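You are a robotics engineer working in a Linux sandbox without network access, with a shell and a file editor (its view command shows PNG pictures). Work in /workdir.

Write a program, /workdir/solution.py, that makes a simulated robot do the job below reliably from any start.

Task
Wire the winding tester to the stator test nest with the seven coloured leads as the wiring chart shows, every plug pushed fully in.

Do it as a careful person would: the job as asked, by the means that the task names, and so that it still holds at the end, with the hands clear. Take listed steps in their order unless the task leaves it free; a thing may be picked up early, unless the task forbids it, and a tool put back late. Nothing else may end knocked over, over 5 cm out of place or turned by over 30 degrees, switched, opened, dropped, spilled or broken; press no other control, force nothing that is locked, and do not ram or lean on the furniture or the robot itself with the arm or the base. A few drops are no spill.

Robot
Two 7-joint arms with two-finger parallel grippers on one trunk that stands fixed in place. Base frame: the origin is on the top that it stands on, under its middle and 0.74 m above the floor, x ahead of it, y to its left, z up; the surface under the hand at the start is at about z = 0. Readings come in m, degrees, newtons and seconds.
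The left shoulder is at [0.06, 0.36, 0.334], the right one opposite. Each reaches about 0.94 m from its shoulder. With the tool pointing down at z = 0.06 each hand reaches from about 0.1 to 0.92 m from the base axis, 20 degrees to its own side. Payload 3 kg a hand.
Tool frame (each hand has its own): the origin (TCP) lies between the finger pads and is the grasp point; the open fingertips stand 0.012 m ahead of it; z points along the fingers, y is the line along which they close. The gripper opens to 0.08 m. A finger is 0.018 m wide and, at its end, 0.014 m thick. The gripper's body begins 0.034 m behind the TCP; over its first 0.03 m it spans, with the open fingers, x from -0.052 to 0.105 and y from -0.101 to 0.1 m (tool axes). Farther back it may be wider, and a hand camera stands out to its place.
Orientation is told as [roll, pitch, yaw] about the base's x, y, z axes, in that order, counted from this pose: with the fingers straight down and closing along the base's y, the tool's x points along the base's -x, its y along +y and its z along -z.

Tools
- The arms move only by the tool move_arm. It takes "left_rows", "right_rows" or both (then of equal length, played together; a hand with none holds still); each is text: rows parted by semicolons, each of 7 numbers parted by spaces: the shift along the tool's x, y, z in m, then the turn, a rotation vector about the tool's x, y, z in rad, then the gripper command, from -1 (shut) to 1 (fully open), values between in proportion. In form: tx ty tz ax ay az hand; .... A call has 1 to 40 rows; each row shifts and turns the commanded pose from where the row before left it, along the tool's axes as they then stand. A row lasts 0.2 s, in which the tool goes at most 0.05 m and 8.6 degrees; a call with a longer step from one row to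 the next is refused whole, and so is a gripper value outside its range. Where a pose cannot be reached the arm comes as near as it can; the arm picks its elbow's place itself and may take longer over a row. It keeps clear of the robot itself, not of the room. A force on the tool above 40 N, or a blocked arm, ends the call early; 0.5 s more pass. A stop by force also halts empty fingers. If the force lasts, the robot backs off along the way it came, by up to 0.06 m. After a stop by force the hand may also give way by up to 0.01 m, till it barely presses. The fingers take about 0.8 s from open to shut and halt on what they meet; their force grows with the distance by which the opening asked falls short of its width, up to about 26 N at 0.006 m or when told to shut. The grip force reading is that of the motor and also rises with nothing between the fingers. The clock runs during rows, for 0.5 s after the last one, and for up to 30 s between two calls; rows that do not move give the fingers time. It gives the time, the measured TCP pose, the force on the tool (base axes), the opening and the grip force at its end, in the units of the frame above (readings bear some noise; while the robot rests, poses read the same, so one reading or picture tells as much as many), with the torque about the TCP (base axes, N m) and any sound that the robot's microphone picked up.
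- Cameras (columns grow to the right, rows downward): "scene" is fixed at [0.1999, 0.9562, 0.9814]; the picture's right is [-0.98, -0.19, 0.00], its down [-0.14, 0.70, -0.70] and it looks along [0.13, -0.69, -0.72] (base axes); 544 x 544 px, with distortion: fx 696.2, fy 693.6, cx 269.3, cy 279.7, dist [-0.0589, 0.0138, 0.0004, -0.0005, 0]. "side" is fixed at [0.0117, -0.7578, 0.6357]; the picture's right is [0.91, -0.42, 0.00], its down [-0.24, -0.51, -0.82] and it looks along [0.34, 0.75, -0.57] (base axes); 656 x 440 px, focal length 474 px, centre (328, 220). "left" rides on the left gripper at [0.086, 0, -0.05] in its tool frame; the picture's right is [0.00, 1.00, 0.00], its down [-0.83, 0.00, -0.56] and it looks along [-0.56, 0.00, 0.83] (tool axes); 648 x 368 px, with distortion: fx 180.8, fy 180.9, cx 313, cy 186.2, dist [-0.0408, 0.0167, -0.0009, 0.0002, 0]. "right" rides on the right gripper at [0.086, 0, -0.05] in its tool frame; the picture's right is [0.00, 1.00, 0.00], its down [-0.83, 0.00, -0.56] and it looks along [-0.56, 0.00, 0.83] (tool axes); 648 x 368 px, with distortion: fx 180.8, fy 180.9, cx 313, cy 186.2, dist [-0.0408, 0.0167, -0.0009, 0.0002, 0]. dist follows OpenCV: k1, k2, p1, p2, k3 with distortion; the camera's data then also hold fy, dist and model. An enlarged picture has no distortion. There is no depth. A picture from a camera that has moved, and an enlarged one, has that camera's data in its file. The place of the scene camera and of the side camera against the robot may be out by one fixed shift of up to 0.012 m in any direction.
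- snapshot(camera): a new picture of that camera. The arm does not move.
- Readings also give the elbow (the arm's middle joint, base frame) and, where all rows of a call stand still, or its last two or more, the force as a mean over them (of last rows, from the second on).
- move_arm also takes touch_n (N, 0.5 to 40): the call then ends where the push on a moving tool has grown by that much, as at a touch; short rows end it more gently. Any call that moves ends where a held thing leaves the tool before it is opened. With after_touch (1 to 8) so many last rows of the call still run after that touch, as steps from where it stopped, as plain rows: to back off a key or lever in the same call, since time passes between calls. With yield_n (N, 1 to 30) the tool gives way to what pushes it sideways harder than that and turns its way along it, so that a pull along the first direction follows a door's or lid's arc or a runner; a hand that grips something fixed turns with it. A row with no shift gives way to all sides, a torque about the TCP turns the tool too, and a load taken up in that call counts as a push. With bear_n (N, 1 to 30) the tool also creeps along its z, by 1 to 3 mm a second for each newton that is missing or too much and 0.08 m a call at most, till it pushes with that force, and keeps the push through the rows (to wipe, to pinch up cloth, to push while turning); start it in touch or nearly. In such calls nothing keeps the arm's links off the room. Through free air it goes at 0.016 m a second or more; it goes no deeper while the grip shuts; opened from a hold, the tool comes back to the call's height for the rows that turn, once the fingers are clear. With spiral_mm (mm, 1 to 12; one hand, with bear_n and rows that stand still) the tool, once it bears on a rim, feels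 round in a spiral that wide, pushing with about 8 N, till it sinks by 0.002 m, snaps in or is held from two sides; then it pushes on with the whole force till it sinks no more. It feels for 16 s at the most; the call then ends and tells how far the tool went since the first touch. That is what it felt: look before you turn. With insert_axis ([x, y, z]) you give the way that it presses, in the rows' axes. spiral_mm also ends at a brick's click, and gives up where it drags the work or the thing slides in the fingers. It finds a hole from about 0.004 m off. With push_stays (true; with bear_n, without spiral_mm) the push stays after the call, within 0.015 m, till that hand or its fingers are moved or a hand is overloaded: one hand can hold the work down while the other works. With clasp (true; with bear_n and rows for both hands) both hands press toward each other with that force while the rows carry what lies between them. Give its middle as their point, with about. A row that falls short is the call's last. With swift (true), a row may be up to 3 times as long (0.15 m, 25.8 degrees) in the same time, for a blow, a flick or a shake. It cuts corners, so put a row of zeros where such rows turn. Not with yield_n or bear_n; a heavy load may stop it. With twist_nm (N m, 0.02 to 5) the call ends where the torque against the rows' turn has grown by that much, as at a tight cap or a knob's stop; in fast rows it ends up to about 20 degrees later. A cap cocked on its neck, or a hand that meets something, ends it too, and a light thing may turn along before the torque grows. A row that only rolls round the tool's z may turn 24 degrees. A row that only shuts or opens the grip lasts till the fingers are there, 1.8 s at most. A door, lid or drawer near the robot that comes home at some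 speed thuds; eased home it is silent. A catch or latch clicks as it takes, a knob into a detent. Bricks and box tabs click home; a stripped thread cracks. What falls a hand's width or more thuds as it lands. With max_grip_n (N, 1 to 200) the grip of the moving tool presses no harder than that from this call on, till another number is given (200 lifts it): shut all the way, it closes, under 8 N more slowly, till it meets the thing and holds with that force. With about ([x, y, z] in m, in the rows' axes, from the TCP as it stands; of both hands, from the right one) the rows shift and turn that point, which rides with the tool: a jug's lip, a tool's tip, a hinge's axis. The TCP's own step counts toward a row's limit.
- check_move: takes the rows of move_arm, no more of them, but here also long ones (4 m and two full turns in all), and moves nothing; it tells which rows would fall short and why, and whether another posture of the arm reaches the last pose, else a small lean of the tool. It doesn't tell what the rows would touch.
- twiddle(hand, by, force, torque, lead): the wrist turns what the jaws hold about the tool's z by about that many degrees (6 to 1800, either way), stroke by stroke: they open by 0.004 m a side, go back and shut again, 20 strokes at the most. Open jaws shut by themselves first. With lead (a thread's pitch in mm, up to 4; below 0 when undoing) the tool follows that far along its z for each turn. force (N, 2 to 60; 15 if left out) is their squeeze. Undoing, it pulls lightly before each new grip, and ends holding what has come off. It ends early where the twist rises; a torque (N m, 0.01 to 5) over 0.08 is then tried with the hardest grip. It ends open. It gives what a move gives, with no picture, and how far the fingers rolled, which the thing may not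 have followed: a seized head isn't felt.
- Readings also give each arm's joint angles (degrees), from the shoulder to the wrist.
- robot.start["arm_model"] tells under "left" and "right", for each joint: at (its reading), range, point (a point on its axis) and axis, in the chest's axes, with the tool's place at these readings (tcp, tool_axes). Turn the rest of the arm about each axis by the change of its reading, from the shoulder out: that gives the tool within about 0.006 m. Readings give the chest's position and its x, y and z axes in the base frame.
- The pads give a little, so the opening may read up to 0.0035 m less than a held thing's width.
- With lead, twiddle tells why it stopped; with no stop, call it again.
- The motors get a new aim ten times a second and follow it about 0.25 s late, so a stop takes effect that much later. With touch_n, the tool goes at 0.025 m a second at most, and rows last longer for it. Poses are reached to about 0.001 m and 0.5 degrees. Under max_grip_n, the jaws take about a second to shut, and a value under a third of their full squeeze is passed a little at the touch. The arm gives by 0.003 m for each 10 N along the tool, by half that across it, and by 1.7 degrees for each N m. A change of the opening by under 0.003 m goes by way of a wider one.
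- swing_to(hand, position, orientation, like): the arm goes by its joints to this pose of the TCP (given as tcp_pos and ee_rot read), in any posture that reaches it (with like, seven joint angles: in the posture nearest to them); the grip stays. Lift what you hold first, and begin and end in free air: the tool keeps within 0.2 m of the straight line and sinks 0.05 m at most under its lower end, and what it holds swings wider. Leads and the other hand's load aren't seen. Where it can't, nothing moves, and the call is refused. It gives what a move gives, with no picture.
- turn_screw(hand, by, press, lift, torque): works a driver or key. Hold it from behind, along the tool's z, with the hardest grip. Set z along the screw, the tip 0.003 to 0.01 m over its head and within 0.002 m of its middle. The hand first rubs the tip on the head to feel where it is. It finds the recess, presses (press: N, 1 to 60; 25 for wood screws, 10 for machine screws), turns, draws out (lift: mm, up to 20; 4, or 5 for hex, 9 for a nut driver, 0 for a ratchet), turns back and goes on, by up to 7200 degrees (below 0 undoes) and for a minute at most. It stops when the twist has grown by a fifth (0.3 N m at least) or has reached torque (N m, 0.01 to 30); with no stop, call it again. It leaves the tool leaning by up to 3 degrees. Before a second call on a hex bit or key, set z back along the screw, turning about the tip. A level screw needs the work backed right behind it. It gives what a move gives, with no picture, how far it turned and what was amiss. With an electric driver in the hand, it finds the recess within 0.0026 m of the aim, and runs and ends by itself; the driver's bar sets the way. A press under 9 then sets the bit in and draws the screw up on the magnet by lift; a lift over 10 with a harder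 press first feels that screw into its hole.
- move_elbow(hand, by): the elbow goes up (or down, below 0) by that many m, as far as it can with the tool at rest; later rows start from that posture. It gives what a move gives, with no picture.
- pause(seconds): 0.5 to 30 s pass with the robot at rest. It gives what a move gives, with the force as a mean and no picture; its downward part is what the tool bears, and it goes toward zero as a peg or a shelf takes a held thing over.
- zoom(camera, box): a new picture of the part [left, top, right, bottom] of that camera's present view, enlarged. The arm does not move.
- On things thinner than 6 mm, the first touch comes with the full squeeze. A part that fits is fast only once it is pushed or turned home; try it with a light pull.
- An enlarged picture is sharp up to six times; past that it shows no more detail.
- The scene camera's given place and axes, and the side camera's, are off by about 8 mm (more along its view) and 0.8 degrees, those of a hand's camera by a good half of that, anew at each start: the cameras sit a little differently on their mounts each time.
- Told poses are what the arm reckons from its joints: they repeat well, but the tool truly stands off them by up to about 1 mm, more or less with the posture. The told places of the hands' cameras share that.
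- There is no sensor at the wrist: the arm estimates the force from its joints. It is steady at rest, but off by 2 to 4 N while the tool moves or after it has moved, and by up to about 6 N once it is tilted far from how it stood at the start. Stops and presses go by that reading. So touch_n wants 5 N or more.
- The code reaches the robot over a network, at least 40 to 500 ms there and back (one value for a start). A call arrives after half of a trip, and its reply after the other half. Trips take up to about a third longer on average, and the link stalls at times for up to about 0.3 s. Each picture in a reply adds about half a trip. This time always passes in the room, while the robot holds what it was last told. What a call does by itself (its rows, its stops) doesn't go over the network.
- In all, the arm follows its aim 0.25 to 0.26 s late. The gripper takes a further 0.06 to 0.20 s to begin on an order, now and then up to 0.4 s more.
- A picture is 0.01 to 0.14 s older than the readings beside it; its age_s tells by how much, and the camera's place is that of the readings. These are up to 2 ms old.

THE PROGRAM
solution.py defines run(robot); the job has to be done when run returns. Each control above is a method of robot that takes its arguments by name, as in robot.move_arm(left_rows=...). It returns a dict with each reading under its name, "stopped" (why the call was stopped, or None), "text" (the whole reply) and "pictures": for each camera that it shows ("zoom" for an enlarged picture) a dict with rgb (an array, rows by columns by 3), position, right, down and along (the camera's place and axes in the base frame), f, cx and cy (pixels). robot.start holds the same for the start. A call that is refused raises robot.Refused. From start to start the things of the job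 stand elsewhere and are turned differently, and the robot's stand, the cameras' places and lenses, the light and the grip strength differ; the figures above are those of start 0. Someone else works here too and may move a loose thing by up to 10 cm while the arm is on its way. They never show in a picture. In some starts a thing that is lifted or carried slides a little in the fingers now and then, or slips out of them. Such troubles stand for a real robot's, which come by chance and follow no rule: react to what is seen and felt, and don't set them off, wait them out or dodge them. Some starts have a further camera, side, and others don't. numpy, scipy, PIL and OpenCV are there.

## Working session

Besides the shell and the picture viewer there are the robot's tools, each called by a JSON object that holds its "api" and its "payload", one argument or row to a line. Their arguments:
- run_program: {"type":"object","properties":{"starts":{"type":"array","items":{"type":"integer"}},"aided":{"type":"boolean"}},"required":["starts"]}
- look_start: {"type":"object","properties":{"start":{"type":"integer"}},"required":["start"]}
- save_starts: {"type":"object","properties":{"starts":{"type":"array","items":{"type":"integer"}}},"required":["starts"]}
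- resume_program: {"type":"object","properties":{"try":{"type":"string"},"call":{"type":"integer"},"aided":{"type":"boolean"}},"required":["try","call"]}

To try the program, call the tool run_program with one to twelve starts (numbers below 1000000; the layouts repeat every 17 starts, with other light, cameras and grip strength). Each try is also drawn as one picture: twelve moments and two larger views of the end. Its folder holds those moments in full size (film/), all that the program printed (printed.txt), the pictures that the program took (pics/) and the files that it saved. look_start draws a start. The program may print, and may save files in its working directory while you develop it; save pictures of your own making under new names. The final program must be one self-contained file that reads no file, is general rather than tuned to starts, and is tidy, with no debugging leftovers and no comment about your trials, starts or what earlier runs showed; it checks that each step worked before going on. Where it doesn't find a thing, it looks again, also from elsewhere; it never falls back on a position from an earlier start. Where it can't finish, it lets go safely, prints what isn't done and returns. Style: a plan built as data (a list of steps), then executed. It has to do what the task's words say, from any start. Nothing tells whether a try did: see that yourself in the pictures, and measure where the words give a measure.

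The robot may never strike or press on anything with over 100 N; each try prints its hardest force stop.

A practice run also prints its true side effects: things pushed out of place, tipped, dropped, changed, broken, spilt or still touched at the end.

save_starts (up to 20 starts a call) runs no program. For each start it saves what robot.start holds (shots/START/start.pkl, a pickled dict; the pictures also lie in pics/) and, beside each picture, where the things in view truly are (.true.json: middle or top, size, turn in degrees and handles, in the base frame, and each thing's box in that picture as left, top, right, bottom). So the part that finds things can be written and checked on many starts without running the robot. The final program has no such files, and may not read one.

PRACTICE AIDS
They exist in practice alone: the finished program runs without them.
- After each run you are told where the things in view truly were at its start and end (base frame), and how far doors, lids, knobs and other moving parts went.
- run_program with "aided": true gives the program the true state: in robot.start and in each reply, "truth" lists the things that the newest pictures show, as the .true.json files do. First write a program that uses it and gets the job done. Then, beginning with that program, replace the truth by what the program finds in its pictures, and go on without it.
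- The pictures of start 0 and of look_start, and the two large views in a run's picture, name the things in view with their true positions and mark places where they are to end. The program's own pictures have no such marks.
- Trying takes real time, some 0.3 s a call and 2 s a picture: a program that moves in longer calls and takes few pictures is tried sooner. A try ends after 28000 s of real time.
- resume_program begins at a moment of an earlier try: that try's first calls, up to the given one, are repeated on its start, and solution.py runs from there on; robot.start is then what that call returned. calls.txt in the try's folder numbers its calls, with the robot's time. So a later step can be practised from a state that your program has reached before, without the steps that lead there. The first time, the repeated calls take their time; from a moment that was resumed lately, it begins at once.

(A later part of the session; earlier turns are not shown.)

```bash
cd /workdir; cat src/d_map.py; cat dev/dbg.py dev/build.sh dev/show.sh dev/off.py
```

```text
# ---------------------------------------------------------------- the leads on the bench

TRACE_STEP = 0.008


@dataclass
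class Plug:
    """A plug: the middle of the face that the pin stands on, and the way the pin points."""
    colour: str
    face: np.ndarray
    yaw: float
    score: float = 1.0

    def point(self, ahead):
        return self.face + ahead * heading(self.yaw)


def lead_colours(rgb, bench):
    """How surely each pixel shows each lead colour (0 to 1), judged against the bare bench."""
    logs = np.log(rgb + 6) - np.log(bench + 6)
    light = logs.mean(-1)
    warm, green = logs[..., 0] - logs[..., 2], logs[..., 1] - (logs[..., 0] + logs[..., 2]) / 2
    chroma, hue = np.hypot(warm, 1.15 * green), np.degrees(np.arctan2(1.15 * green, warm))
    hues = {"red": (-75, -14), "orange": (-14, 13), "yellow": (13, 60), "green": (70, 155), "blue": (158, 225)}
    shares = {name: ramp(chroma, *((0.14, 0.32) if name == "green" else (0.2, 0.5))) * ((hue - low) % 360 < high - low)
              for name, (low, high) in hues.items()}
    plain = ramp(chroma, 0.45, 0.3) * (1 - shares["green"])
    shares["white"] = ramp(light, 0.08, 0.26) * plain
    shares["black"] = ramp(-light - 0.8 * warm, 0.32, 0.56) * plain
    return {name: share.astype(np.float32) for name, share in shares.items()}


def bare_bench(rgb, seen, step):
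    """The colour of the bench without the leads at each place, shadows included."""
    size, stride = seen.shape[::-1], max(1, round(0.003 / step))
    rgb, seen = rgb[::stride, ::stride], seen[::stride, ::stride]
    tint = np.log(rgb + 6) - np.log(np.median(rgb[seen], axis=0) + 6)
    use = seen & (np.ptp(tint, axis=-1) < 0.2)
    for _ in range(2):
        nearest = ndimage.distance_transform_edt(~use, return_distances=False, return_indices=True)
        smooth = cv2.medianBlur(np.clip(rgb[tuple(nearest)], 0, 255).astype(np.uint8), 15).astype(np.float32)
        use = use & (abs(np.log((rgb + 6) / (smooth + 6)).mean(-1)) < 0.12)
    return cv2.resize(cv2.blur(smooth, (3, 3)), size)


class Map:
    """A patch of the bench as seen from above, put together from hand-camera pictures."""

    def __init__(self, views, room, middle, half, step):
        self.views, self.low, self.step = views, middle[:2] - half, step
        xs, ys = (self.low[k] + np.arange(0, 2 * half[k], step) for k in (0, 1))
        self.grid = np.stack([*np.meshgrid(xs, ys, indexing="ij"), np.full((len(xs), len(ys)), PLUG_RADIUS)], -1)
        self.shares = {colour: np.zeros(self.grid.shape[:2], np.float32) for colour in COLOURS}
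        self.rgb = np.zeros(self.grid.shape, np.float32)  #dbg
        nearest = np.full(self.grid.shape[:2], np.inf)
        for view in views:
            hidden = np.zeros(nearest.shape, np.uint8)
            for corners in room.hiders():
                cells = np.rint((self.flatten(corners, view)[:, :2] - self.low) / step)[:, ::-1].astype(np.int32)
                cv2.fillConvexPoly(hidden, cv2.convexHull(cells), 1)
            seen = (hidden == 0) & view.sees(self.grid) & ~view.behind_hand(self.grid)
            if seen.mean() < 0.05:
                raise Trouble("the camera does not show the bench")
            rgb, distance = view.sample(self.grid), np.linalg.norm(self.grid - view.position, axis=-1)
            better = seen & (distance < nearest)
            nearest[better] = distance[better]
            self.rgb[better] = rgb[better]  #dbg
            for colour, share in lead_colours(rgb, bare_bench(rgb, seen, step)).items():
                self.shares[colour][better] = share[better]
        self.seen = np.isfinite(nearest)
        self.clutter = np.max(list(self.shares.values()), axis=0)

    def flatten(self, points, view=None):
        """Where points above the bench show on the map."""
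        view = view or min(self.views, key=lambda view: np.linalg.norm(view.position - points))
        rays = points - view.position
        return view.position + rays * (PLUG_RADIUS - view.position[2]) / np.minimum(rays[..., 2:], -0.01)

    def others(self, colour):
        """Where there is anything but that lead or bare bench."""
        rest = np.max([share for name, share in self.shares.items() if name != colour], axis=0)
        width = 2 * int(0.0015 / self.step) + 1
        rest *= 1 - cv2.dilate(self.shares[colour], np.ones((width, width), np.uint8))
        return np.maximum(ramp(rest, 0.3, 0.7), 0.3 * ~self.seen).astype(np.float32)

    def bulky(self, colour):
        """Where there is something thicker than a cable, but for that lead."""
        width = int(0.0075 / self.step) | 1
        disc = cv2.getStructuringElement(cv2.MORPH_ELLIPSE, (width, width))
        shares = [cv2.morphologyEx(share, cv2.MORPH_OPEN, disc) for name, share in self.shares.items() if name != colour]
        return np.max(shares, axis=0)

    def at(self, image, points):
        cells = np.moveaxis((np.asarray(points)[..., :2] - self.low) / self.step, -1, 0)
        return ndimage.map_coordinates(image, cells, order=1)

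    def mean(self, image, places, yaws, ahead, aside):
        """The mean over a grid, given in mm, that is laid at each place and yaw."""
        along, across = (heading(np.atleast_1d(yaws) + a)[:, None, None] / 1000 for a in (0, 90))
        offsets = np.asarray(ahead)[:, None, None] * along + np.asarray(aside)[None, :, None] * across
        return self.at(image, np.atleast_2d(places)[:, None, None] + offsets).mean((1, 2))

    def plug_scores(self, colour, covered, middles, yaws):
        """How like a plug the map looks about the middles of plug bodies with these yaws."""
        own, along = self.shares[colour], range(-14, 15, 4)

        def mean(image, ahead, aside):
            return self.mean(image, middles, yaws, ahead, aside)

        body = np.minimum(mean(covered, along, [-4.5, -2.5]), mean(covered, along, [2.5, 4.5]))
        return (body * np.minimum(1, 2 * mean(own, along, [-3, 0, 3]))
                - 0.5 * mean(own, along, [-10.5, -9, 9, 10.5])
                - 0.5 * mean(own, [19.5, 22, 25, 32, 36, 40], [-4, -2.5, 2.5, 4])
                + 0.2 * (mean(covered, [13, 15], [-4, 0, 4]) - mean(own, [17.5, 19], [-4, 4]) - 1)
                + 0.4 * (mean(covered, [-20, -23, -26, -29, -32, -36], [-1, 0, 1]) - 1))

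    def plugs(self, colour, most):
        """The likeliest plugs of a colour, the best first."""
        width = int(0.009 / self.step) | 1
        solid = cv2.blur(self.shares[colour], (width, width))
        stride = max(1, round(0.003 / self.step))
        places = self.grid[::stride, ::stride][solid[::stride, ::stride] > 0.6]
        places = places[np.argsort(-self.at(solid, places))[:1200]]
        if not len(places):
            return []
        yaws, covered = np.arange(0, 360, 12.0), np.maximum(self.shares[colour], 0.45 * self.clutter)
        places, yaws = np.repeat(places, len(yaws), 0), np.tile(yaws, len(places))
        scores, found = self.plug_scores(colour, covered, places, yaws), []
        while len(found) < most and scores.max() > 0.25:
            place, yaw = places[scores.argmax()], yaws[scores.argmax()]
            for scale in (1.0, 0.5, 0.25):
                dx, dy, da = (a.ravel() * scale for a in np.mgrid[-2:3, -2:3, -2:3])
                near, turns = place + np.stack([dx, dy, 0 * dx], 1) * 0.0012, yaw + 3 * da
                fine = self.plug_scores(colour, covered, near, turns)
                weight = np.exp((fine - fine.max()) / 0.01)
                place, yaw = weight @ near / weight.sum(), weight @ turns / weight.sum()
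            found.append(Plug(colour, place + BODY_LENGTH / 2 * heading(yaw), wrap(yaw), float(fine.max())))
            scores[np.linalg.norm(places - place + 0.008 * heading(yaw), axis=1) < 0.024] = -1
        return sorted((plug for plug in found if plug.score > 0.45), key=lambda plug: -plug.score)

    def trace(self, colour, start, yaw):
        """A cable's course from a point and direction on, in even steps, for as far as it shows."""
        own = cv2.dilate(self.shares[colour], np.ones((3, 3), np.uint8))
        worth = np.maximum(np.maximum(own, 0.4 * self.clutter), 0.35 * ~self.seen) - 0.5
        turns = np.array([-30, -20, -12, -6, 0, 6, 12, 20, 30.0])
        paths, yaws, sums = (start * LEVEL)[None, None], np.array([yaw]), np.zeros(1)
        best, best_sum = paths[0], 0.0
        for _ in range(int(CABLE_LENGTH / TRACE_STEP)):
            yaws = (yaws[:, None] + turns).ravel()
            paths, way = np.repeat(paths, len(turns), 0), TRACE_STEP * heading(yaws)
            gain = sum(self.at(worth, paths[:, -1] + share * way) for share in (0.33, 0.67, 1)) / 3
            sums = (sums[:, None] - 0.2 * (turns / 30) ** 2).ravel() + gain
            paths = np.concatenate([paths, (paths[:, -1] + way)[:, None]], 1)
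            order = np.argsort(-sums)
            cells = np.rint(np.c_[paths[order, -1] / 0.002, yaws[order] / 15])
            keep = order[np.sort(np.unique(cells, axis=0, return_index=True)[1])[:60]]
            paths, yaws, sums = paths[keep], yaws[keep], sums[keep]
            if sums[0] > best_sum:
                best, best_sum = paths[0], sums[0]
            elif sums[0] < best_sum - 3:
                break
        return best


_LOG = open('log.txt', 'w')
_N = [0]
def _f(x):
    if isinstance(x, np.ndarray): return np.round(x, 4).tolist()
    if isinstance(x, (float, np.floating)): return round(float(x), 4)
    if isinstance(x, Pose): return 'Pose(%s y%.1f p%.1f r%.1f)' % (_f(x.at), x.yaw, x.pitch, x.roll)
    if isinstance(x, Plug): return 'Plug(%s y%.1f s%.2f)' % (_f(x.face[:2]), x.yaw, x.score)
    if isinstance(x, Panel): return 'Panel(%s y%.2f)' % (_f(x.middle), x.yaw)
    if isinstance(x, (list, tuple)): return [_f(v) for v in x]
    if isinstance(x, dict): return {k: _f(v) for k, v in x.items()}
    return x
def log(*a):
    print(*[_f(x) for x in a], file=_LOG, flush=True)
def truth(hand, c):
    return [(t['centre'], t.get('tilt')) for t in hand.truth if c in t['name'] and 'plug' in t['name']]
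def held_truth(hand, c):
    p = hand.pose; R = turn(0, 0, p.yaw)
    return [((np.array(a) - p.at) @ R * 1000, b) for a, b in truth(hand, c) if np.linalg.norm(np.array(a) - p.at) < 0.05]
_BGR = {'red':(0,0,255),'yellow':(0,255,255),'blue':(255,80,0),'white':(255,255,255),'black':(255,0,255),'orange':(0,140,255),'green':(0,255,0)}
def dump(m, plug=None, name='map'):
    im = np.clip(m.rgb[:, :, ::-1] * 1.3, 0, 255).astype(np.uint8).copy()
    px = lambda p: tuple(int(round(x)) for x in ((p[:2] - m.low) / m.step)[::-1])
    ends = getattr(m, 'shown', [])
    for e in ends:
        for p in e.course: cv2.circle(im, px(p), 1, (255, 255, 0), -1)
    for p in [e.plug for e in ends] + [plug]:
        if p is None: continue
        l = heading(p.yaw + 90) * 0.009
        cv2.polylines(im, [np.array([px(p.face+l), px(p.point(0.014)), px(p.face-l), px(p.point(-0.032)-l), px(p.point(-0.032)+l)])], True, _BGR[p.colour], 1)
    _N[0] += 1
    f = '%s_%03d.jpg' % (name, _N[0])
    cv2.imwrite(f, im[::-1, ::-1], [cv2.IMWRITE_JPEG_QUALITY, 92])
    return f
#!/bin/bash
# build.sh [final]
cd /workdir
if [ "$1" = final ]; then cat src/*.py | grep -v '#dbg$' > solution.py; else cat src/*.py dev/dbg.py > solution.py; fi
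python3 -m py_compile solution.py && wc -l solution.py
#!/bin/bash
# show.sh RUNDIR [from] [to]
grep -v '^lies\|^swung\|^inspect' /workdir/runs/$1/log.txt | sed "s/[][']//g; s/stopped in row.*as far along as the tool got/STOP/; s/, / /g; s/0\.\([0-9]\)/.\1/g" | cut -c1-${W:-190} | sed -n "${2:-1},${3:-400}p"
import sys,glob,time,json,pickle; sys.path.insert(0,'/workdir/dev')
from util import load,mont
for _f in sorted(glob.glob('/workdir/src/*.py')): exec(compile(open(_f).read(),_f,'exec'))
np.set_printoptions(precision=4,suppress=True,linewidth=200)
def toolof(p):
    cam=np.array([p['right'],p['down'],p['along']]).T
    M=np.array([[0,1,0],[-0.8266,0,-0.5629],[-0.5629,0,0.8266]]).T
    R=cam@M.T; r,pi,y=Rotation.from_matrix(R@TOOL_DOWN).as_euler('xyz',degrees=True)
    return Pose(p['position']-R@[0.086,0,-0.05],y,pi,r)
def view(f,mount=np.zeros(6),opening=0.08):
    p=load(f); return View(p,mount,toolof(p),opening)
BGR={'red':(0,0,255),'yellow':(0,255,255),'blue':(255,80,0),'white':(255,255,255),'black':(255,0,255),'orange':(0,140,255),'green':(0,255,0)}
def draw(m,plugs,traces=(),classes=False,k=1):
    im=np.clip(m.rgb[:,:,::-1]*1.3,0,255).astype(np.uint8).copy()
    if classes:
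        im=np.full_like(im,60)*m.seen[...,None].astype(np.uint8)
        for c,s in m.shares.items(): im=(im*(1-s[...,None])+s[...,None]*np.array(BGR[c])).astype(np.uint8)
    if k!=1: im=cv2.resize(im,None,fx=k,fy=k)
    px=lambda p: tuple(int(round(x)) for x in (((p[:2]-m.low)/m.step+.5)*k-.5)[::-1])
    for t in traces:
        for p in t: cv2.circle(im,px(p),1,(255,255,0),-1)
    for p in plugs:
        l=heading(p.yaw+90)*0.009
        cv2.polylines(im,[np.array([px(p.face+l),px(p.point(0.014)),px(p.face-l),px(p.point(-0.032)-l),px(p.point(-0.032)+l)])],True,BGR[p.colour],1)
    return im[::-1,::-1].copy()
```

```bash
cd /workdir; sed -n 1,240p src/f_job.py
```

```text
# ---------------------------------------------------------------- the job

GRIP_BACK, GRIP_HEIGHT, GRIP_PITCH = 0.0235, 0.0185, -16.0
CARRY_HEIGHT, HOVER_HEIGHT, TRAVEL_HEIGHT = 0.088, 0.115, 0.22
STANDOFF, MARGIN = PIN_LENGTH + 0.008, 0.007


def plug_grip(face, yaw):
    """The tool pose that holds a level plug by the rear of its body."""
    return Pose(face - GRIP_BACK * heading(yaw) + (GRIP_HEIGHT - PLUG_RADIUS) * UP, yaw, GRIP_PITCH)


@dataclass
class End:
    """A loose end: its plug (None if hidden), and the cable's course with the run from the plug's face."""
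    colour: str
    plug: Plug
    course: np.ndarray
    run: np.ndarray


class Job:
    """The steps of the plan and what they have found out."""

    def __init__(self, robot):
        self.hands = {side: Hand(robot, side) for side in SIGN}
        self.hand = self.hands["left"]
        self.room = self.map = None
        self.setbacks = 0
        self.random = np.random.default_rng(0)

    # ------------------------------------------------------------ moving about

    def travel(self, hand, goal):
        """To a pose by way of a height that is clear of everything on the bench."""
        here = hand.pose
        hand.go(here.at_height(max(here.at[2], TRAVEL_HEIGHT)), goal.at_height(max(goal.at[2], TRAVEL_HEIGHT)), goal)

    def rise(self, hand):
        hand.move(hand.pose.at_height(max(hand.pose.at[2], TRAVEL_HEIGHT)))

    def park(self, hand):
        goal = Pose([0.32, 0.62 * hand.sign, 0.42])
        if np.linalg.norm(hand.pose.at - goal.at) > 0.02:
            self.rise(hand)
            hand.go(goal)

    def use(self, hand):
        """Give this hand the bench to itself."""
        self.park(self.hands[OTHER[hand.side]])
        self.hand = hand

    def free(self, hand, *path, margin=MARGIN):
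        """Whether the hand keeps within its range and off all obstacles along the path."""
        if max(hand.strain(pose) for pose in path) > 1 or self.room.clearance(path[0], path[-1]) < margin:
            return False
        poses = hand.steps(path, 0.03, 15)
        return max(hand.strain(pose) for pose in poses) <= 1 and self.room.clearance(*poses) >= margin

    def let_go(self):
        """Open the working hand and lift it clear, after a step that went wrong."""
        hand = self.hand
        hand.grip(max(hand.opening, 0.019))
        self.rise(hand)

    # ------------------------------------------------------------ looking

    def overlook(self, place):
        """A picture of the bench from each hand, the two held to the left and right of a place."""
        views, nudge = [], self.random.uniform(-1, 1, 3) * [0.03, 0.06, 0.02] * min(self.setbacks, 1)
        for hand in (self.hand, self.hands[OTHER[self.hand.side]]):
            if hand.pose.at[2] < TRAVEL_HEIGHT - 0.01:
                self.rise(hand)
            hand.swing(Pose(place + nudge + [0, 0.21 * hand.sign, 0.31], 0, 20))
            log("swung", hand.side, hand.reply["time_s"], hand.read("joint angles"))  #dbg
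            views.append(hand.look(hand.pose.at * LEVEL - [0.045, 0, 0], 1.55))
        return views

    def find_boxes(self):
        """Find both rows of sockets; the nest is the green box."""
        rough = [row for view in self.overlook(np.array([0.33, 0, 0])) for row in find_rows(view)]
        guesses = [panel.middle for _, panel in sorted(rough, key=lambda row: -row[0])]
        guesses += [np.array([0.45, y, SOCKET_HEIGHT]) for y in (0.1, -0.1, 0.28, -0.28)]
        rows = []
        for (back, z), guess in product(((0.1, 0.15), (0.07, 0.16), (0.15, 0.15)), guesses):
            if len(rows) < 2 and all(np.linalg.norm(guess - panel.middle) > 0.15 for _, panel in rows):
                self.use(self.hands["left" if guess[1] < 0 else "right"])
                self.hand.opening = 0.025
                self.travel(self.hand, Pose([guess[0] - back, np.clip(guess[1], -0.26, 0.26), z], 0, -15))
                view = self.hand.look(guess, 1.9)
                for panel in filter(None, (whole_row(view, row) for _, row in find_rows(view))):
                    if all(np.linalg.norm(panel.middle - known.middle) > 0.2 for _, known in rows):
                        rows.append((greenness(view, panel), panel))
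                log("rows", guess, rows)  #dbg
        rows.sort(key=lambda row: row[0])
        if len(rows) != 2 or rows[1][0] - rows[0][0] < 0.1:
            raise Trouble("the sockets of the tester and the nest are not in view")
        self.room = Room({"tester": rows[0][1], "nest": rows[1][1]})

    def calibrate(self):
        """Look at the sockets from several sides, to place them and the hand cameras exactly."""
        room, views = self.room, []
        for hand in (self.hand, self.hands[OTHER[self.hand.side]]):
            self.use(hand)
            hand.opening = 0.025
            aside = np.clip(room.aside(np.array([0.45, -0.1 * hand.sign, 0])), -0.16, 0.16)
            stations = [(0, 25, 0.09, 0.19, 0), (-40, -15, 0.14, 0.15, 0), (0, -15, 0.1, 0.13, 0),
                        (30, -15, 0.14, 0.15, 0.1), (0, -10, 0.1, 0.16, 0.2)]
            for k, (yaw, pitch, back, z, along) in enumerate(stations):
                target = room.place(0, aside + along * hand.sign, SOCKET_HEIGHT)
                yaw = room.front.yaw + yaw * hand.sign
                pose = Pose(target - back * heading(yaw), yaw, pitch).at_height(z)
                if hand.strain(pose) < 1:
                    hand.go(pose) if k else self.travel(hand, pose)
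                    views.append((hand.side, hand.look(target, 2.0)))
        panels = room.panels
        for reach in (0.012, 0.003):
            sightings = [(side, view, box, sights) for (side, view), box in product(views, panels)
                         if (sights := sight_sockets(view, panels[box], reach))]
            if {record[k] for record in sightings for k in (0, 2)} != {*SIGN, *LABELS}:
                raise Trouble("the sockets do not show in the pictures")
            panels, mounts, misfit = adjust(sightings, panels)
        log("boxes", panels, mounts, misfit, " ".join(s[0][0] + s[2][0] + str(len(s[3])) for s in sightings))  #dbg
        if misfit > 0.001:
            raise Trouble("the pictures of the sockets do not agree")
        self.room = Room(panels)
        for side, hand in self.hands.items():
            hand.mount = mounts[side]

    def survey(self):
        """Map the bench in front of the boxes."""
        views = self.overlook(self.room.place(-0.118, 0))
        self.map = Map(views, self.room, self.room.place(-0.17, 0), np.array([0.27, 0.6]), 0.001)
        self.map.shown = []  #dbg

    def loose_ends(self, colour):
        """The ends of a lead that are not plugged in, as far as the map shows them."""
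        count, anchor, ends = len(self.room.open_boxes(colour)), self.room.anchor(colour), []
        for plug in self.map.plugs(colour, count + 1):
            course = self.map.trace(colour, plug.point(-PLUG_LENGTH), plug.yaw + 180)
            if len(course) > 4:
                ends.append(End(colour, plug, course, PLUG_LENGTH + TRACE_STEP * np.arange(len(course))))
        if not ends and anchor is not None:
            course = self.map.trace(colour, self.map.flatten(anchor), self.room.front.yaw + 180)
            if len(course) > 12:
                ends.append(End(colour, None, course[::-1],
                                PLUG_LENGTH + CABLE_LENGTH - TRACE_STEP * np.arange(len(course))[::-1]))
        self.map.shown += ends[:count]  #dbg
        return ends[:count]

    def close_look(self, colour, point):
        view = self.hand.look(point, 3)
        return Map([view], self.room, point, np.array([0.06, 0.06]), 0.0005)

    def order_of_leads(self):
        """The leads nearest to the boxes first: the leads that are in will come to lie over them."""
        self.survey()
        courses = {colour: [end.course for end in self.loose_ends(colour)] for colour in COLOURS}
        dump(self.map)  #dbg
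        return sorted(COLOURS, key=lambda colour: -max((self.room.depth(c).mean() for c in courses[colour]), default=0))

    # ------------------------------------------------------------ one lead

    def connect(self, colour):
        """Plug in both ends of a lead, first shifting an end that the fingers cannot get at."""
        for _ in range(8):
            if not self.room.open_boxes(colour):
                return
            self.survey()
            ends = self.loose_ends(colour)
            log("==", colour, self.hand.reply["time_s"], [(e.plug, len(e.course)) for e in ends], dump(self.map))  #dbg
            if not ends:
                raise Trouble(f"the {colour} lead is not in view")
            choice = self.choose_plug(ends)
            if choice:
                self.plug_in(*choice)
            else:
                self.shift(ends)
        if self.room.open_boxes(colour):
            raise Trouble(f"the {colour} lead does not come to lie where it can be gripped")

    def lies_free(self, bench, plug):
        """Whether nothing lies over a plug, and no other plug where the fingers go beside it."""
        beside = bench.mean(bench.bulky(plug.colour), plug.face, plug.yaw,
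                            range(-36, -11, 3), [*range(-28, -9, 2), *range(10, 29, 2)])[0]
        over = bench.mean(bench.others(plug.colour), plug.face, plug.yaw, range(-44, 1, 2), [-3, 0, 3])[0]
        log("lies", plug.colour, round(beside, 3), round(over, 3))  #dbg
        return beside < 0.03 and over < 0.06

    def route(self, hand, grip, colour, box):
        """The way from a gripped plug to the air in front of its socket, or None."""
        room, anchor = self.room, self.room.anchor(colour)
        panel = room.panels[box]
        ready = plug_grip(room.socket(colour, box) - STANDOFF * panel.inward, panel.yaw)
        for z, depth in product((CARRY_HEIGHT, 0.135), (-0.19, -0.15, -0.11) if anchor is None else (-0.13, -0.09)):
            lifted = grip.at_height(z)
            drawn = lifted.moved(min(0, depth - room.depth(grip.at)) * panel.inward)
            if anchor is not None and np.linalg.norm(drawn.at - anchor) > CABLE_LENGTH - 0.02:
                drawn = lifted.moved((drawn.at - lifted.at) / 2 + 0.1 * (anchor - drawn.at) * LEVEL)
            before = ready.moved((depth - room.depth(ready.at)) * panel.inward).at_height(z)
            path = [lifted, drawn, before, ready.at_height(CARRY_HEIGHT)]
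            if hand.strain(ready) <= 1 and self.free(hand, *path):
                return path
        return None

    def choose_plug(self, ends):
        """The hand, plug and box for a plug that can be taken as it lies, or None."""
        room, colour, options = self.room, ends[0].colour, []
        for end, hand in product(ends, self.hands.values()):
            if end.plug and self.lies_free(self.map, end.plug):
                grip, boxes = plug_grip(end.plug.face, end.plug.yaw), room.open_boxes(colour)
                box = boxes[0] if room.aside(end.course[0]) > room.aside(end.course[-1]) else boxes[-1]
                if self.free(hand, grip, grip.at_height(TRAVEL_HEIGHT), margin=MARGIN + 0.003):
                    path = self.route(hand, grip, colour, box)
                    if path:
                        swing = abs(hand.unwound(grip).yaw - hand.unwound(path[-1]).yaw)
                        cost = (hand.strain(grip) + hand.strain(path[-1]) + swing / 100 - 8 * room.depth(grip.at)
                                + self.setbacks * self.random.random())
                        options.append((cost, hand, end, box, [grip.at_height(TRAVEL_HEIGHT), grip, *path]))
        for _, hand, end, box, path in sorted(options, key=lambda option: option[0]):
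            self.use(hand)
            self.approach(hand)
            if hand.can(*path):
                return end, box
        return None

    def approach(self, hand):
        """Bring a parked hand in over the bench."""
        if abs(hand.pose.at[1]) > 0.6:
            self.travel(hand, Pose([0.35, 0.2 * hand.sign, 0.31]))

    def descend(self, grip):
        """Lower the open fingers to the bench."""
        self.hand.go(grip.moved(0.022 * UP))
        self.hand.move(grip, step=0.004, touch_n=12)
        if self.hand.pose.at[2] > grip.at[2] + 0.006:
            raise Trouble("the fingers came down on something")
```

```bash
cd /workdir; sed -n 241,470p src/f_job.py
```

```text
    def pick(self, plug):
        """Look at a plug from close by and grip it."""
        hand = self.hand
        hand.opening = 0.025
        self.travel(hand, plug_grip(plug.face, plug.yaw).at_height(HOVER_HEIGHT))
        for _ in range(3):
            bench = self.close_look(plug.colour, plug.point(-0.016))
            seen = min(bench.plugs(plug.colour, 2), default=None, key=lambda p: np.linalg.norm(p.face - plug.face))
            log("hover", plug, seen, truth(hand, plug.colour), dump(bench, seen, "close"))  #dbg
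            if seen is None or abs(wrap(seen.yaw - plug.yaw)) > 45:
                raise Trouble(f"the {plug.colour} plug is no longer there")
            seen.face = seen.point(-0.003)
            settled = np.linalg.norm(seen.face - plug.face) < 0.008 and abs(wrap(seen.yaw - plug.yaw)) < 8
            plug, grip = seen, plug_grip(seen.face, seen.yaw)
            if not self.free(hand, grip, grip.at_height(HOVER_HEIGHT), margin=MARGIN - 0.002):
                raise Trouble(f"the {plug.colour} plug is out of the hand's reach")
            hand.go(grip.at_height(HOVER_HEIGHT))
            if settled:
                break
        self.lies_free(bench, plug)  #dbg
        self.descend(grip)
        width = hand.grip(0)
        log("grip", width, hand.pose.at - grip.at, hand.read("ft_force"), hand.read("joint angles"))  #dbg
        if not 0.0105 < width < 0.0138:
            raise Trouble(f"the fingers did not close on the {plug.colour} plug alone")
        return grip

    def plug_in(self, end, box):
        """Take a plug to its socket and push it home."""
        hand, colour = self.hand, end.colour
        path = self.route(hand, self.pick(end.plug), colour, box)
        if not path:
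            raise Trouble(f"there is no free way for the {colour} plug")
        hand.look(hand.pose.at, 4)  #dbg
        log("held0", held_truth(hand, colour))  #dbg
        hand.go(path[0], step=0.02)
        hand.go(*path[1:], step=0.03, angle=6)
        try:
            self.push_home(colour, box)
        except Trouble:
            hand.move(hand.pose.at_height(CARRY_HEIGHT).moved(-0.03 * self.room.panels[box].inward), step=0.02)
            if hand.read("width") > 0.002:
                self.lay_down(replace(end, plug=Plug(colour, hand.pose.at, 0)), GRIP_BACK, 0)
            raise
        self.room.filled.add((colour, box))
        self.setbacks = 0

    def push_home(self, colour, box):
        hand, panel, socket = self.hand, self.room.panels[box], self.room.socket(colour, box)
        seat, inward = plug_grip(socket, panel.yaw), panel.inward
        hand.go(seat.moved(-STANDOFF * inward), step=0.012)
        view = hand.look(hand.pose.at, 4)
        log("held1", held_truth(hand, colour), hand.read("width"), hand.pose, hand.read("ft_force"), hand.read("joint angles"))  #dbg
        if not 0.0105 < hand.read("width") < 0.0138:
            raise Trouble(f"the {colour} plug slipped from the fingers")
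        hand.go(seat.moved(-(PIN_LENGTH + 0.004) * inward))
        stopped = hand.move(seat.moved(0.010 * inward), step=0.0015, touch_n=18)
        log("push", bool(stopped), hand.pose.at - seat.at, hand.read("ft_force"), hand.reply.get("heard"), hand.read("width"))  #dbg
        if (hand.pose.at - seat.at) @ inward < -0.007:
            hand.go(seat.moved(-(PIN_LENGTH + 0.002) * inward))
            hand.move(hand.pose, hand.pose, bear_n=18, spiral_mm=5, insert_axis=list(inward @ hand.pose.axes))
            log("spiral", hand.reply["text"][:300], hand.pose.at - seat.at, hand.read("ft_force"), hand.reply.get("heard"))  #dbg
            if (hand.pose.at - seat.at) @ inward < -0.007:
                hand.move(seat.moved(-STANDOFF * inward))
                raise Trouble(f"the {colour} plug does not go into the {box}")
        hand.grip(0.019)
        hand.go(hand.pose.moved(0.02 * UP), step=0.01)
        hand.go(hand.pose.moved(0.07 * UP - 0.01 * inward))
        view = hand.look(socket - 0.02 * inward, 4)
        log("seated", socket, truth(hand, colour))  #dbg

    # ------------------------------------------------------------ shifting a lead by its cable

    def cable_grips(self, end):
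        """Ways to grip the cable, as (cost, pose, opening, run, turn of the hand from the cable's way)."""
        bench, anchor = self.map, self.room.anchor(end.colour)
        yaws, others = bearing(-np.gradient(end.course, axis=0)), bench.others(end.colour)
        own = bench.mean(cv2.dilate(bench.shares[end.colour], np.ones((3, 3), np.uint8)), end.course, yaws, [-8, -4, 0, 4, 8], [0])
        usable = (end.run > PLUG_LENGTH + 0.01) & (own > 0.4) & (end.run < CABLE_LENGTH - (0 if anchor is None else 0.05))
        for skew in (0, -28, 28, -52, 52):
            opening = 0.015 + 0.022 * np.tan(np.radians(abs(skew)))
            half = 500 * opening + 16
            mess = bench.mean(others, end.course, yaws + skew, range(-10, 11, 4), np.linspace(-half, half, 25))
            costs = end.run + 2 * mess + 0.0012 * abs(skew) + 0.2 * (1 - own)
            costs += 0.04 * self.setbacks * self.random.random(len(costs))
            for k, flip, (pitch, z) in product(np.flatnonzero(usable), (0, 180), ((0, 0.0132), (GRIP_PITCH, 0.0152))):
                yield (costs[k] + 0.0001 * flip - 0.0005 * pitch,
                       Pose(end.course[k], yaws[k] + skew + flip, pitch).at_height(z), opening, end.run[k], flip, skew)

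    def shift(self, ends):
        """Lift an end by its cable and lay it where the fingers can get at the plug."""
        options = [(cost + 0.05 * hand.strain(grip), hand, end, grip, *rest) for end in ends
                   for cost, grip, *rest in self.cable_grips(end) for hand in self.hands.values()]
        refusals = 0
        for _, hand, end, grip, opening, run, flip, skew in sorted(options, key=lambda option: option[0]):
            if hand.strain(grip) < 0.9 - 0.05 * refusals and self.free(hand, grip, grip.at_height(TRAVEL_HEIGHT), margin=MARGIN + 0.004):
                self.use(hand)
                self.approach(hand)
                if hand.can(grip.at_height(TRAVEL_HEIGHT), grip):
                    break
                refusals += 1
        else:
            raise Trouble(f"neither hand can get at the {ends[0].colour} lead")
        log("shift", hand.side, grip, round(run, 3), flip, skew)  #dbg
        hand.opening = opening
        grip = self.find_cable(end.colour, grip, grip.yaw - skew)
        if not self.free(hand, grip, grip.at_height(HOVER_HEIGHT), margin=MARGIN - 0.002):
            raise Trouble(f"the {end.colour} lead is out of the hand's reach")
        hand.go(grip.at_height(HOVER_HEIGHT))
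        self.descend(grip)
        width = hand.grip(0)
        log("cable grip", width, hand.pose.at - grip.at)  #dbg
        if width < 0.0012:
            raise Trouble(f"the fingers missed the {end.colour} lead")
        self.lay_down(end, run, flip)

    def find_cable(self, colour, grip, yaw):
        """The grip, set on the cable as two close pictures show it: a cable may arch above the bench."""
        shifts, heights, turns = (a.ravel() for a in np.meshgrid(
            np.arange(-0.025, 0.0251, 0.0005), np.arange(0.002, 0.04, 0.0015), np.arange(-18, 19, 9)))
        places = grip.at * LEVEL + shifts[:, None] * heading(yaw + 90) + heights[:, None] * UP
        scores = -4 * abs(shifts) - 3 * heights
        for k, aside in enumerate((0.025, -0.025)):
            pose = grip.at_height(0.135).moved(aside * heading(yaw + 90))
            self.hand.go(pose) if k else self.travel(self.hand, pose)
            bench = self.close_look(colour, grip.at * LEVEL)
            dump(bench, None, "close")  #dbg
            scores += bench.mean(bench.shares[colour], bench.flatten(places, bench.views[0]), yaw + turns,
                                 range(-10, 11, 4), [-2.5, -1.5, 0, 1.5, 2.5]) / 2
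        best = scores.argmax()
        log("cable", shifts[best], heights[best], scores[best])  #dbg
        if scores[best] < 0.3:
            raise Trouble(f"the {colour} lead is no longer there")
        return replace(grip, at=places[best]).at_height(max(grip.at[2], heights[best] + 0.006))

    def lay_down(self, end, run, flip):
        """Lay the plug, whose lead is held `run` from its face, where the fingers can get at it."""
        room, hand, colour, start = self.room, self.hand, end.colour, self.hand.pose
        face, anchor = end.plug.face if end.plug else end.course[0], room.anchor(colour)
        depths, asides, yaws = (a.ravel() for a in np.meshgrid(
            np.arange(-0.28, -0.03, 0.012), np.arange(-0.46, 0.461, 0.02), start.yaw - flip + np.arange(-90, 91, 15.0)))
        spots, heights = room.place(depths, asides), np.full(len(yaws), np.clip(run + 0.015, CARRY_HEIGHT, 0.24))
        leash = np.inf if anchor is None else PLUG_LENGTH + CABLE_LENGTH - run - 0.035
        anchor = start.at if anchor is None else anchor
        spare = leash ** 2 - np.sum(((spots - anchor) * LEVEL) ** 2, axis=1)
        heights = np.minimum(heights, anchor[2] + np.sqrt(np.maximum(spare, 0)))
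        trails = np.minimum(np.clip(1.3 * (run - heights), 0, run), np.linalg.norm((face - spots) * LEVEL, axis=1))
        yaws = np.where(trails > 0.03, bearing(face - spots), yaws)
        faces = spots + trails[:, None] * heading(yaws)
        drops = faces - np.minimum(run, trails + 0.16)[:, None] * heading(yaws)
        tops = np.where(trails[:, None] > 0.03, spots, faces - min(run, 0.04) * heading(yaws))

        # The springy cable keeps the plug only where it points on along the rest of the lead.
        behind = end.course[np.argmin(abs(end.run - run - 0.25))]
        palms = np.array([faces - back * heading(yaws) + side * heading(yaws + 90) + 0.04 * UP
                          for back, side in ((0.03, -0.105), (0.03, 0), (0.03, 0.105), (0.14, 0))])
        crowding = cv2.blur(self.map.bulky(colour) + 0.15 * self.map.others(colour), (9, 9))
        costs = (4 * np.maximum(0.045 - room.distance(palms).min(0), 0) + 0.3 * np.maximum(room.depth(faces) + 0.13, 0)
                 + 1.5 * self.map.mean(crowding, faces, yaws, range(-50, 21, 10), range(-40, 41, 10))
                 + 0.15 * np.linalg.norm((faces - face) * LEVEL, axis=1)
                 + 0.0012 * abs(wrap(yaws - bearing(drops - behind))) + 0.0002 * abs(wrap(yaws + flip - start.yaw))
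                 + 0.02 * self.setbacks * self.random.random(len(yaws)))
        costs[(spare < 0) | (np.linalg.norm(drops - anchor, axis=1) > leash)] = np.inf
        for k in np.argsort(costs)[:min(np.isfinite(costs).sum(), 1500)]:
            pitch = start.pitch if run < PLUG_LENGTH else 0
            path = [start.at_height(max(start.at[2], 0.07)), Pose(tops[k] + heights[k] * UP, yaws[k] + flip, pitch),
                    Pose(drops[k] + 0.026 * UP, yaws[k] + flip, pitch)]
            later = plug_grip(faces[k], yaws[k])
            if (min(other.strain(later) for other in self.hands.values()) < 0.75 and self.free(hand, *path)
                    and abs(hand.unwound(path[1]).yaw - start.yaw) < 150 and hand.can(*path)):
                break
        else:
            raise Trouble(f"there is no place for the {colour} lead")
        log("lay", round(costs[k], 3), faces[k], yaws[k], "trail", trails[k], path[1], path[2])  #dbg
        hand.go(*path[:2], step=0.02, angle=6)
        hand.go(path[2], step=0.012)
        self.shed(colour)

    def shed(self, colour):
        """Open wide and rise, till no cable stays hanging on a finger."""
        hand, low = self.hand, self.hand.pose
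        grid = np.stack(np.meshgrid(np.arange(0.016, 0.032, 0.0005), np.arange(-0.04, 0.04, 0.0005), [0.012]), -1)[:, :, 0]
        for swerve in (0, 1, -1):
            if swerve:
                hand.go(low.at_height(0.045), step=0.02)
                hand.move(low.at_height(0.045).moved(0.02 * swerve * heading(low.yaw + 90)), step=0.004, touch_n=12)
            hand.grip(0.056)
            hand.go(hand.pose.at_height(0.13), step=0.025)
            rgb = hand.look(hand.pose.at, 3).sample(hand.pose.at + grid @ hand.pose.axes.T)
            share = lead_colours(rgb, np.median(rgb, axis=(0, 1)))[colour]
            thick = cv2.morphologyEx(share, cv2.MORPH_OPEN, np.ones((7, 7), np.uint8))
            log("shed", swerve, thick.max(0).min(), thick.mean())  #dbg
            if thick.max(0).min() < 0.5:
                return

    # ------------------------------------------------------------ the end

    def inspect(self):
        for box, panel in self.room.panels.items():
            self.use(min(self.hands.values(), key=lambda hand: hand.strain(plug_grip(panel.middle, panel.yaw))))
            for along in (-0.055, 0.055):
                target = panel.middle + along * panel.left - 0.025 * panel.inward
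                self.travel(self.hand, Pose(target + 0.04 * panel.inward, panel.yaw, 15).at_height(0.19))
                self.hand.look(target, 4)
                log("inspect", box, [(t["name"], t["centre"]) for t in self.hand.truth if "plug" in t["name"]])  #dbg

    def withdraw(self):
        for hand in (self.hand, self.hands[OTHER[self.hand.side]]):
            self.park(hand)


def run(robot):
    job = Job(robot)
    job.find_boxes()
    job.calibrate()
    plan = [("connect", colour) for colour in job.order_of_leads()] + [("inspect",), ("withdraw",)]
    log(plan)  #dbg
    for name, *details in plan:
        for attempt in range(5):
            try:
                getattr(job, name)(*details)
                break
            except Trouble as trouble:
                log("TROUBLE", trouble)  #dbg
                job.setbacks += 1
                job.let_go()
    print("in:", len(job.room.filled))
```

```bash
cd /workdir; ls runs | tail; W=230 dev/show.sh 009_start6 | grep -v '^hover\|^grip\|^held0' | head -120
```

```text
006_start0
007_start0
008_start0
008_start1
008_start3
008_start6
009_start0
009_start1
009_start3
009_start6
rows .446 .144 .045 .0802 Panel(.444 .142 .045 y-1.50)
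rows .444 -.14 .045 .0802 Panel(.444 .142 .045 y-1.50) .3569 Panel(.444 -.134 .045 y-1.50)
boxes {tester: Panel(.4482 .1396 .0448 y.01) nest: Panel(.4485 -.1404 .0448 y.00)} {left: -.0054 .0034 .002 .0053 -.0022 -.0071 right: -.0019 .002 -.0073 -.0038 -.0052 -.0119} .0003 lt3 ln4 lt2 ln5 lt2 ln7 lt6 ln5 lt7 ln3 rt4 rn3 
connect black connect blue connect green connect orange connect yellow connect red connect white inspect withdraw
== black 69.4 Plug(.4153 .3616 y9.1 s.99) 61 Plug(.4204 -.2082 y-93.9 s.53) 61 map_002.jpg
held1 9.4 .4 -11.8 90 .0118 Pose(.4026 .1076 .0568 y.0 p-16.2 r.2) .0 -1.4 .8 49.8 3.6 3.2 123.2 -42.6 21.3 91.7
push True -.0013 .0001 -.0003 -1.8 -.4 -.1 snap .0118
seated .4482 .1076 .0448 .433 .108 .045 90 .408 -.166 .006 90
== black 11.7 Plug(.406 -.1812 y-10.9 s.92) 61 map_004.jpg
shift left Pose(.3305 .0573 .0132 y-2.9 p.0 r.0) .286 0 0
cable .0005 .002 .6259
cable grip .0028 .0006 -.0007 -.0004
lay .371 .3602 -.0686 .0 -67.8766 trail .0952 Pose(.3243 .0196 .2128 y-67.9 p.0 r.0) Pose(.2641 .1678 .026 y-67.9 p.0 r.0)
short Pose(.264 .1679 .058 y-67.9 p-.1 r.1) Pose(.2643 .1679 .13 y-67.9 p-.1 r.1) 6.1 3.9 26.7 173.8 -34.1 3.2 -1.1
TROUBLE the left arm stopped: out of reach
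== black 147.6 Plug(.3718 -.0978 y-68.4 s.64) 61 map_007.jpg
shift left Pose(.3195 .0074 .0132 y-56.4 p.0 r.0) .118 0 0
cable .0015 .002 .6698
cable grip .0031 .0002 .0006 -.0005
lay .057 .3003 -.1204 .0 -86.4 trail .0 Pose(.2978 -.0805 .133 y-86.4 p.0 r.0) Pose(.2929 -.0026 .026 y-86.4 p.0 r.0)
shed 0 .6637 .0612
shed 1 .9722 .0659
shed -1 .6349 .0621
== black 195.9 Plug(.3161 -.116 y-58.7 s.91) 61 map_010.jpg
held1 8.0989 .3283 -11.9 90 .0118 Pose(.4039 -.2363 .0569 y-.2 p-16.4 r-.1) .9 -.7 .4 69.5 44.0 -8.8 99.2 -16.9 3.7 77.5
push True .0002 .0005 .0003 -.8 .2 .8 snap .0118
seated .4485 -.2364 .0448 .433 .108 .045 90 .433 -.236 .045 90
== blue 238.8 Plug(.3789 .2503 y92.9 s.99) 61 Plug(.4425 -.3176 y-79.9 s.99) 61 map_012.jpg
TROUBLE neither hand can get at the blue lead
== blue 249.7 Plug(.3789 .25 y93.3 s.99) 61 Plug(.4428 -.3184 y-79.8 s.98) 61 map_013.jpg
TROUBLE neither hand can get at the blue lead
== blue 259.2 Plug(.4428 -.3176 y-8.0 s.99) 61 Plug(.3786 .2498 y93.1 s.99) 61 map_014.jpg
TROUBLE neither hand can get at the blue lead
== blue 268.6 Plug(.4429 -.3184 y-79.9 s.99) 61 Plug(.3788 .2498 y93.3 s.99) 61 map_015.jpg
TROUBLE neither hand can get at the blue lead
== blue 277.8 Plug(.3787 .2503 y92.9 s1.00) 61 Plug(.4419 -.3189 y-79.4 s.53) 61 map_016.jpg
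TROUBLE neither hand can get at the blue lead
== green 287.1 Plug(.3658 -.3993 y-91.8 s.99) 61 Plug(.4413 .1623 y76.7 s.99) 61 map_017.jpg
held1 7.8012 -.6864 -12.6 90 .0118 Pose(.4032 -.1403 .0576 y-.1 p-16.1 r-.3) .5 -.7 .8 74.5 34.7 -17.7 119.8 -12.1 18.9 71.6
push True .0003 .0006 .0004 -.8 -1.5 1.4 snap .0118
seated .4485 -.1404 .0448 .428 .15 .006 90 .433 -.14 .045 91
== green 329.2 Plug(.4271 .1636 y95.2 s.97) 61 map_019.jpg
shift right Pose(.3355 -.0912 .0132 y7.2 p.0 r.0) .294 0 -28
cable .0015 .002 .6404
cable grip .0031 -.0004 .0004 .0001
lay .377 .4271 .1636 .0 69.1703 trail .1541 Pose(.3723 .0196 .1557 y69.2 p.0 r.0) Pose(.3226 -.1111 .026 y69.2 p.0 r.0)
shed 0 .0 .0055
== green 365.6 Plug(.4164 .1695 y72.9 s.99) 61 map_022.jpg
shift right Pose(.3338 -.0619 .0132 y14.9 p.0 r.0) .246 0 -52
cable -.002 .011 .6604
cable grip .0028 -.0001 .0007 -.0004
lay .229 .3372 .0671 .0 52.236 trail .0602 Pose(.3003 .0196 .1997 y52.2 p.0 r.0) Pose(.2024 -.1069 .026 y52.2 p.0 r.0)
short Pose(.202 -.1065 .0685 y52.1 p-.1 r-.3) Pose(.2023 -.1071 .13 y52.0 p.0 r.2) -21.2 1.9 75.5 173.7 -21.2 6.2 23.3
TROUBLE the right arm stopped: out of reach
== green 407.9 Plug(.3417 -.0696 y-54.8 s.95) 61 map_025.jpg
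shift left Pose(.3046 -.02 .0132 y-17.8 p.0 r.0) .062 0 28
cable .0005 .0065 .6354
cable grip .0028 -.0 -.0002 .0003
lay .06 .2164 -.2404 .0 -92.5 trail .0 Pose(.2181 -.2005 .088 y-92.5 p.0 r.0) Pose(.2191 -.1785 .026 y-92.5 p.0 r.0)
shed 0 .0 .0
== green 443.2 Plug(.1826 -.2186 y-14.2 s1.00) 29 map_028.jpg
held1 8.2 .0 -11.9 88 .0121 Pose(.4028 .044 .0569 y-.0 p-16.2 r-.1) .7 .4 .7 94.5 29.5 -37.6 145.1 49.2 4.2 13.0
push True .0001 .0003 .0005 -1.5 -.4 1.5 snap .0121
seated .4482 .0436 .0448 .433 .044 .045 89 .433 -.14 .045 90
== orange 49.4 Plug(.3552 .3654 y9.6 s.99) 61 Plug(.3646 -.2068 y-9.9 s.99) 61 map_030.jpg
held1  .0118 Pose(.4033 .0756 .0571 y.0 p-15.9 r-.1) .4 .6 .1 47.8 28.0 2.5 128.0 -45.0 19.0 92.1
push True -.0003 -.0002 .0004 -1.4 -.3 .2 snap .0118
seated .4482 .0756 .0448 
== orange 535.0 Plug(.3578 -.2303 y-10.1 s.99) 61 map_032.jpg
shift left Pose(.3351 .0329 .0152 y-15.1 p-16.0 r.0) .278 0 28
cable .0005 .002 .7326
cable grip .0025 -.0001 -.0002 .0005
lay .245 .3202 -.1554 .0 -63.3253 trail .1511 Pose(.2523 -.0204 .1618 y-63.3 p.0 r.0) Pose(.1954 .093 .026 y-63.3 p.0 r.0)
shed 0 .0 .0
== orange 572.0 Plug(.3757 -.0832 y-5.5 s.98) 30 map_035.jpg
shift left Pose(.3312 -.0291 .0132 y-78.5 p.0 r.0) .07 0 -28
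cable .0005 .0065 .7042
cable grip .0028 .0003 -.0004 -.0001
lay .037 .1684 -.1404 .0 -93.5 trail .0 Pose(.1708 -.1005 .088 y-93.5 p.0 r.0) Pose(.1726 -.0706 .026 y-93.5 p.0 r.0)
shed 0 .0 .0253
== orange 606.5 Plug(.1521 -.1424 y-113.4 s.99) 31 map_038.jpg
shift left Pose(.1767 -.0855 .0132 y-85.4 p.0 r.0) .062 0 28
cable .0015 .011 .7093
cable grip .0031 -.0006 -.0003 .0
lay .012 .1684 -.1604 .0 -10.4 trail .0 Pose(.1756 -.1211 .088 y-10.4 p.0 r.0) Pose(.1795 -.0994 .026 y-10.4 p.0 r.0)
shed 0 .0 .0
== orange 64.1 Plug(.1689 -.165 y-102.0 s.99) 31 map_041.jpg
held1  .0121 Pose(.4028 -.1729 .0565 y.1 p-16.2 r.0) 1.0 .4 .9 98.5 46.5 -38.6 112.3 28.1 25.2 45.8
push True -.0126 -.0004 -.0003 -1.0 .3 .9 None .0121
spiral time_s: 679.4
left_tcp_pos: .4202 -.172 .0584
left_ee_rot: .0 -15.9 -.1
left_ft_force: .0 -.5 .9
left_mean force: -6.73 .38 3.66
left_ft_torque: -.05 -.24 .07
left_width: .0121
left_finger_force: 25.3
left_joint angles: 95.6 46.7 -37.7 11.5 27.4 25.9 44.7
le -.0048 .0004 .0016 .0 -.5 .9 None
seated .4485 -.1724 .0448 
== yellow 688.5 Plug(.3015 -.2797 y-8.4 s1.00) 61 Plug(.2082 .2756 y118.4 s1.00) 61 map_043.jpg
held1 8.2965 1.029 -11.6 90 .0118 Pose(.4027 .204 .0566 y-.2 p-16.1 r.1) -.4 .1 -.2 71.8 4.6 -12.3 106.6 -14.3 26.7 75.5
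push True -.0004 -.0003 -.0001 -2.3 -.7 -.9 snap .0118
seated .4482 .2036 .0448 .433 .204 .045 90 .296 -.256 .006 90
== yellow 733.8 Plug(.2973 -.2733 y-85.5 s1.00) 61 map_045.jpg
shift left Pose(.2893 -.1716 .0132 y-113.5 p.0 r.0) .102 0 -28
cable .0 .002 .7409
cable grip .0031 -.0002 -.0001 .0006
lay .065 .1923 -.0804 .0 -128.5 trail .0 Pose(.2172 -.0491 .117 y-128.5 p.0 r.0) Pose(.2558 -.0006 .026 y-128.5 p.0 r.0)
shed 0 .0 .0
== yellow 77.2 Plug(.2156 -.0583 y-117.3 s.99) 46 map_048.jpg
shift left Pose(.3195 .1003 .0132 y-46.3 p.0 r.0) .214 0 52
cable .0015 .0035 .7674
cable grip .0028 .0001 .0005 -.0001
lay .084 .1949 .0392 .0 -136.4 trail .0296 Pose(.2239 .0668 .1912 y-136.4 p.0 r.0) Pose(.3322 .1699 .026 y-136.4 p.0 r.0)
short Pose(.2833 .0945 .1205 y-89.7 p.3 r.1) Pose(.2239 .0668 .1912 y-136.4 p.0 r.0) 36.6 -6.7 14.5 165.7 3.8 21.0 -42.3
TROUBLE the left arm stopped: stopped in row 12 (left hand): the force on the tool passed its limit at 45 N (the readings are from after the stop); the commanded pose is now the measured one
== yellow 80.1 Plug(.4299 .1954 y-7.7 s.90) 43 map_051.jpg
shift right Pose(.3372 .1964 .0152 y16.3 p-16.0 r.0) .094 0 0
cable .001 .005 .6957
```

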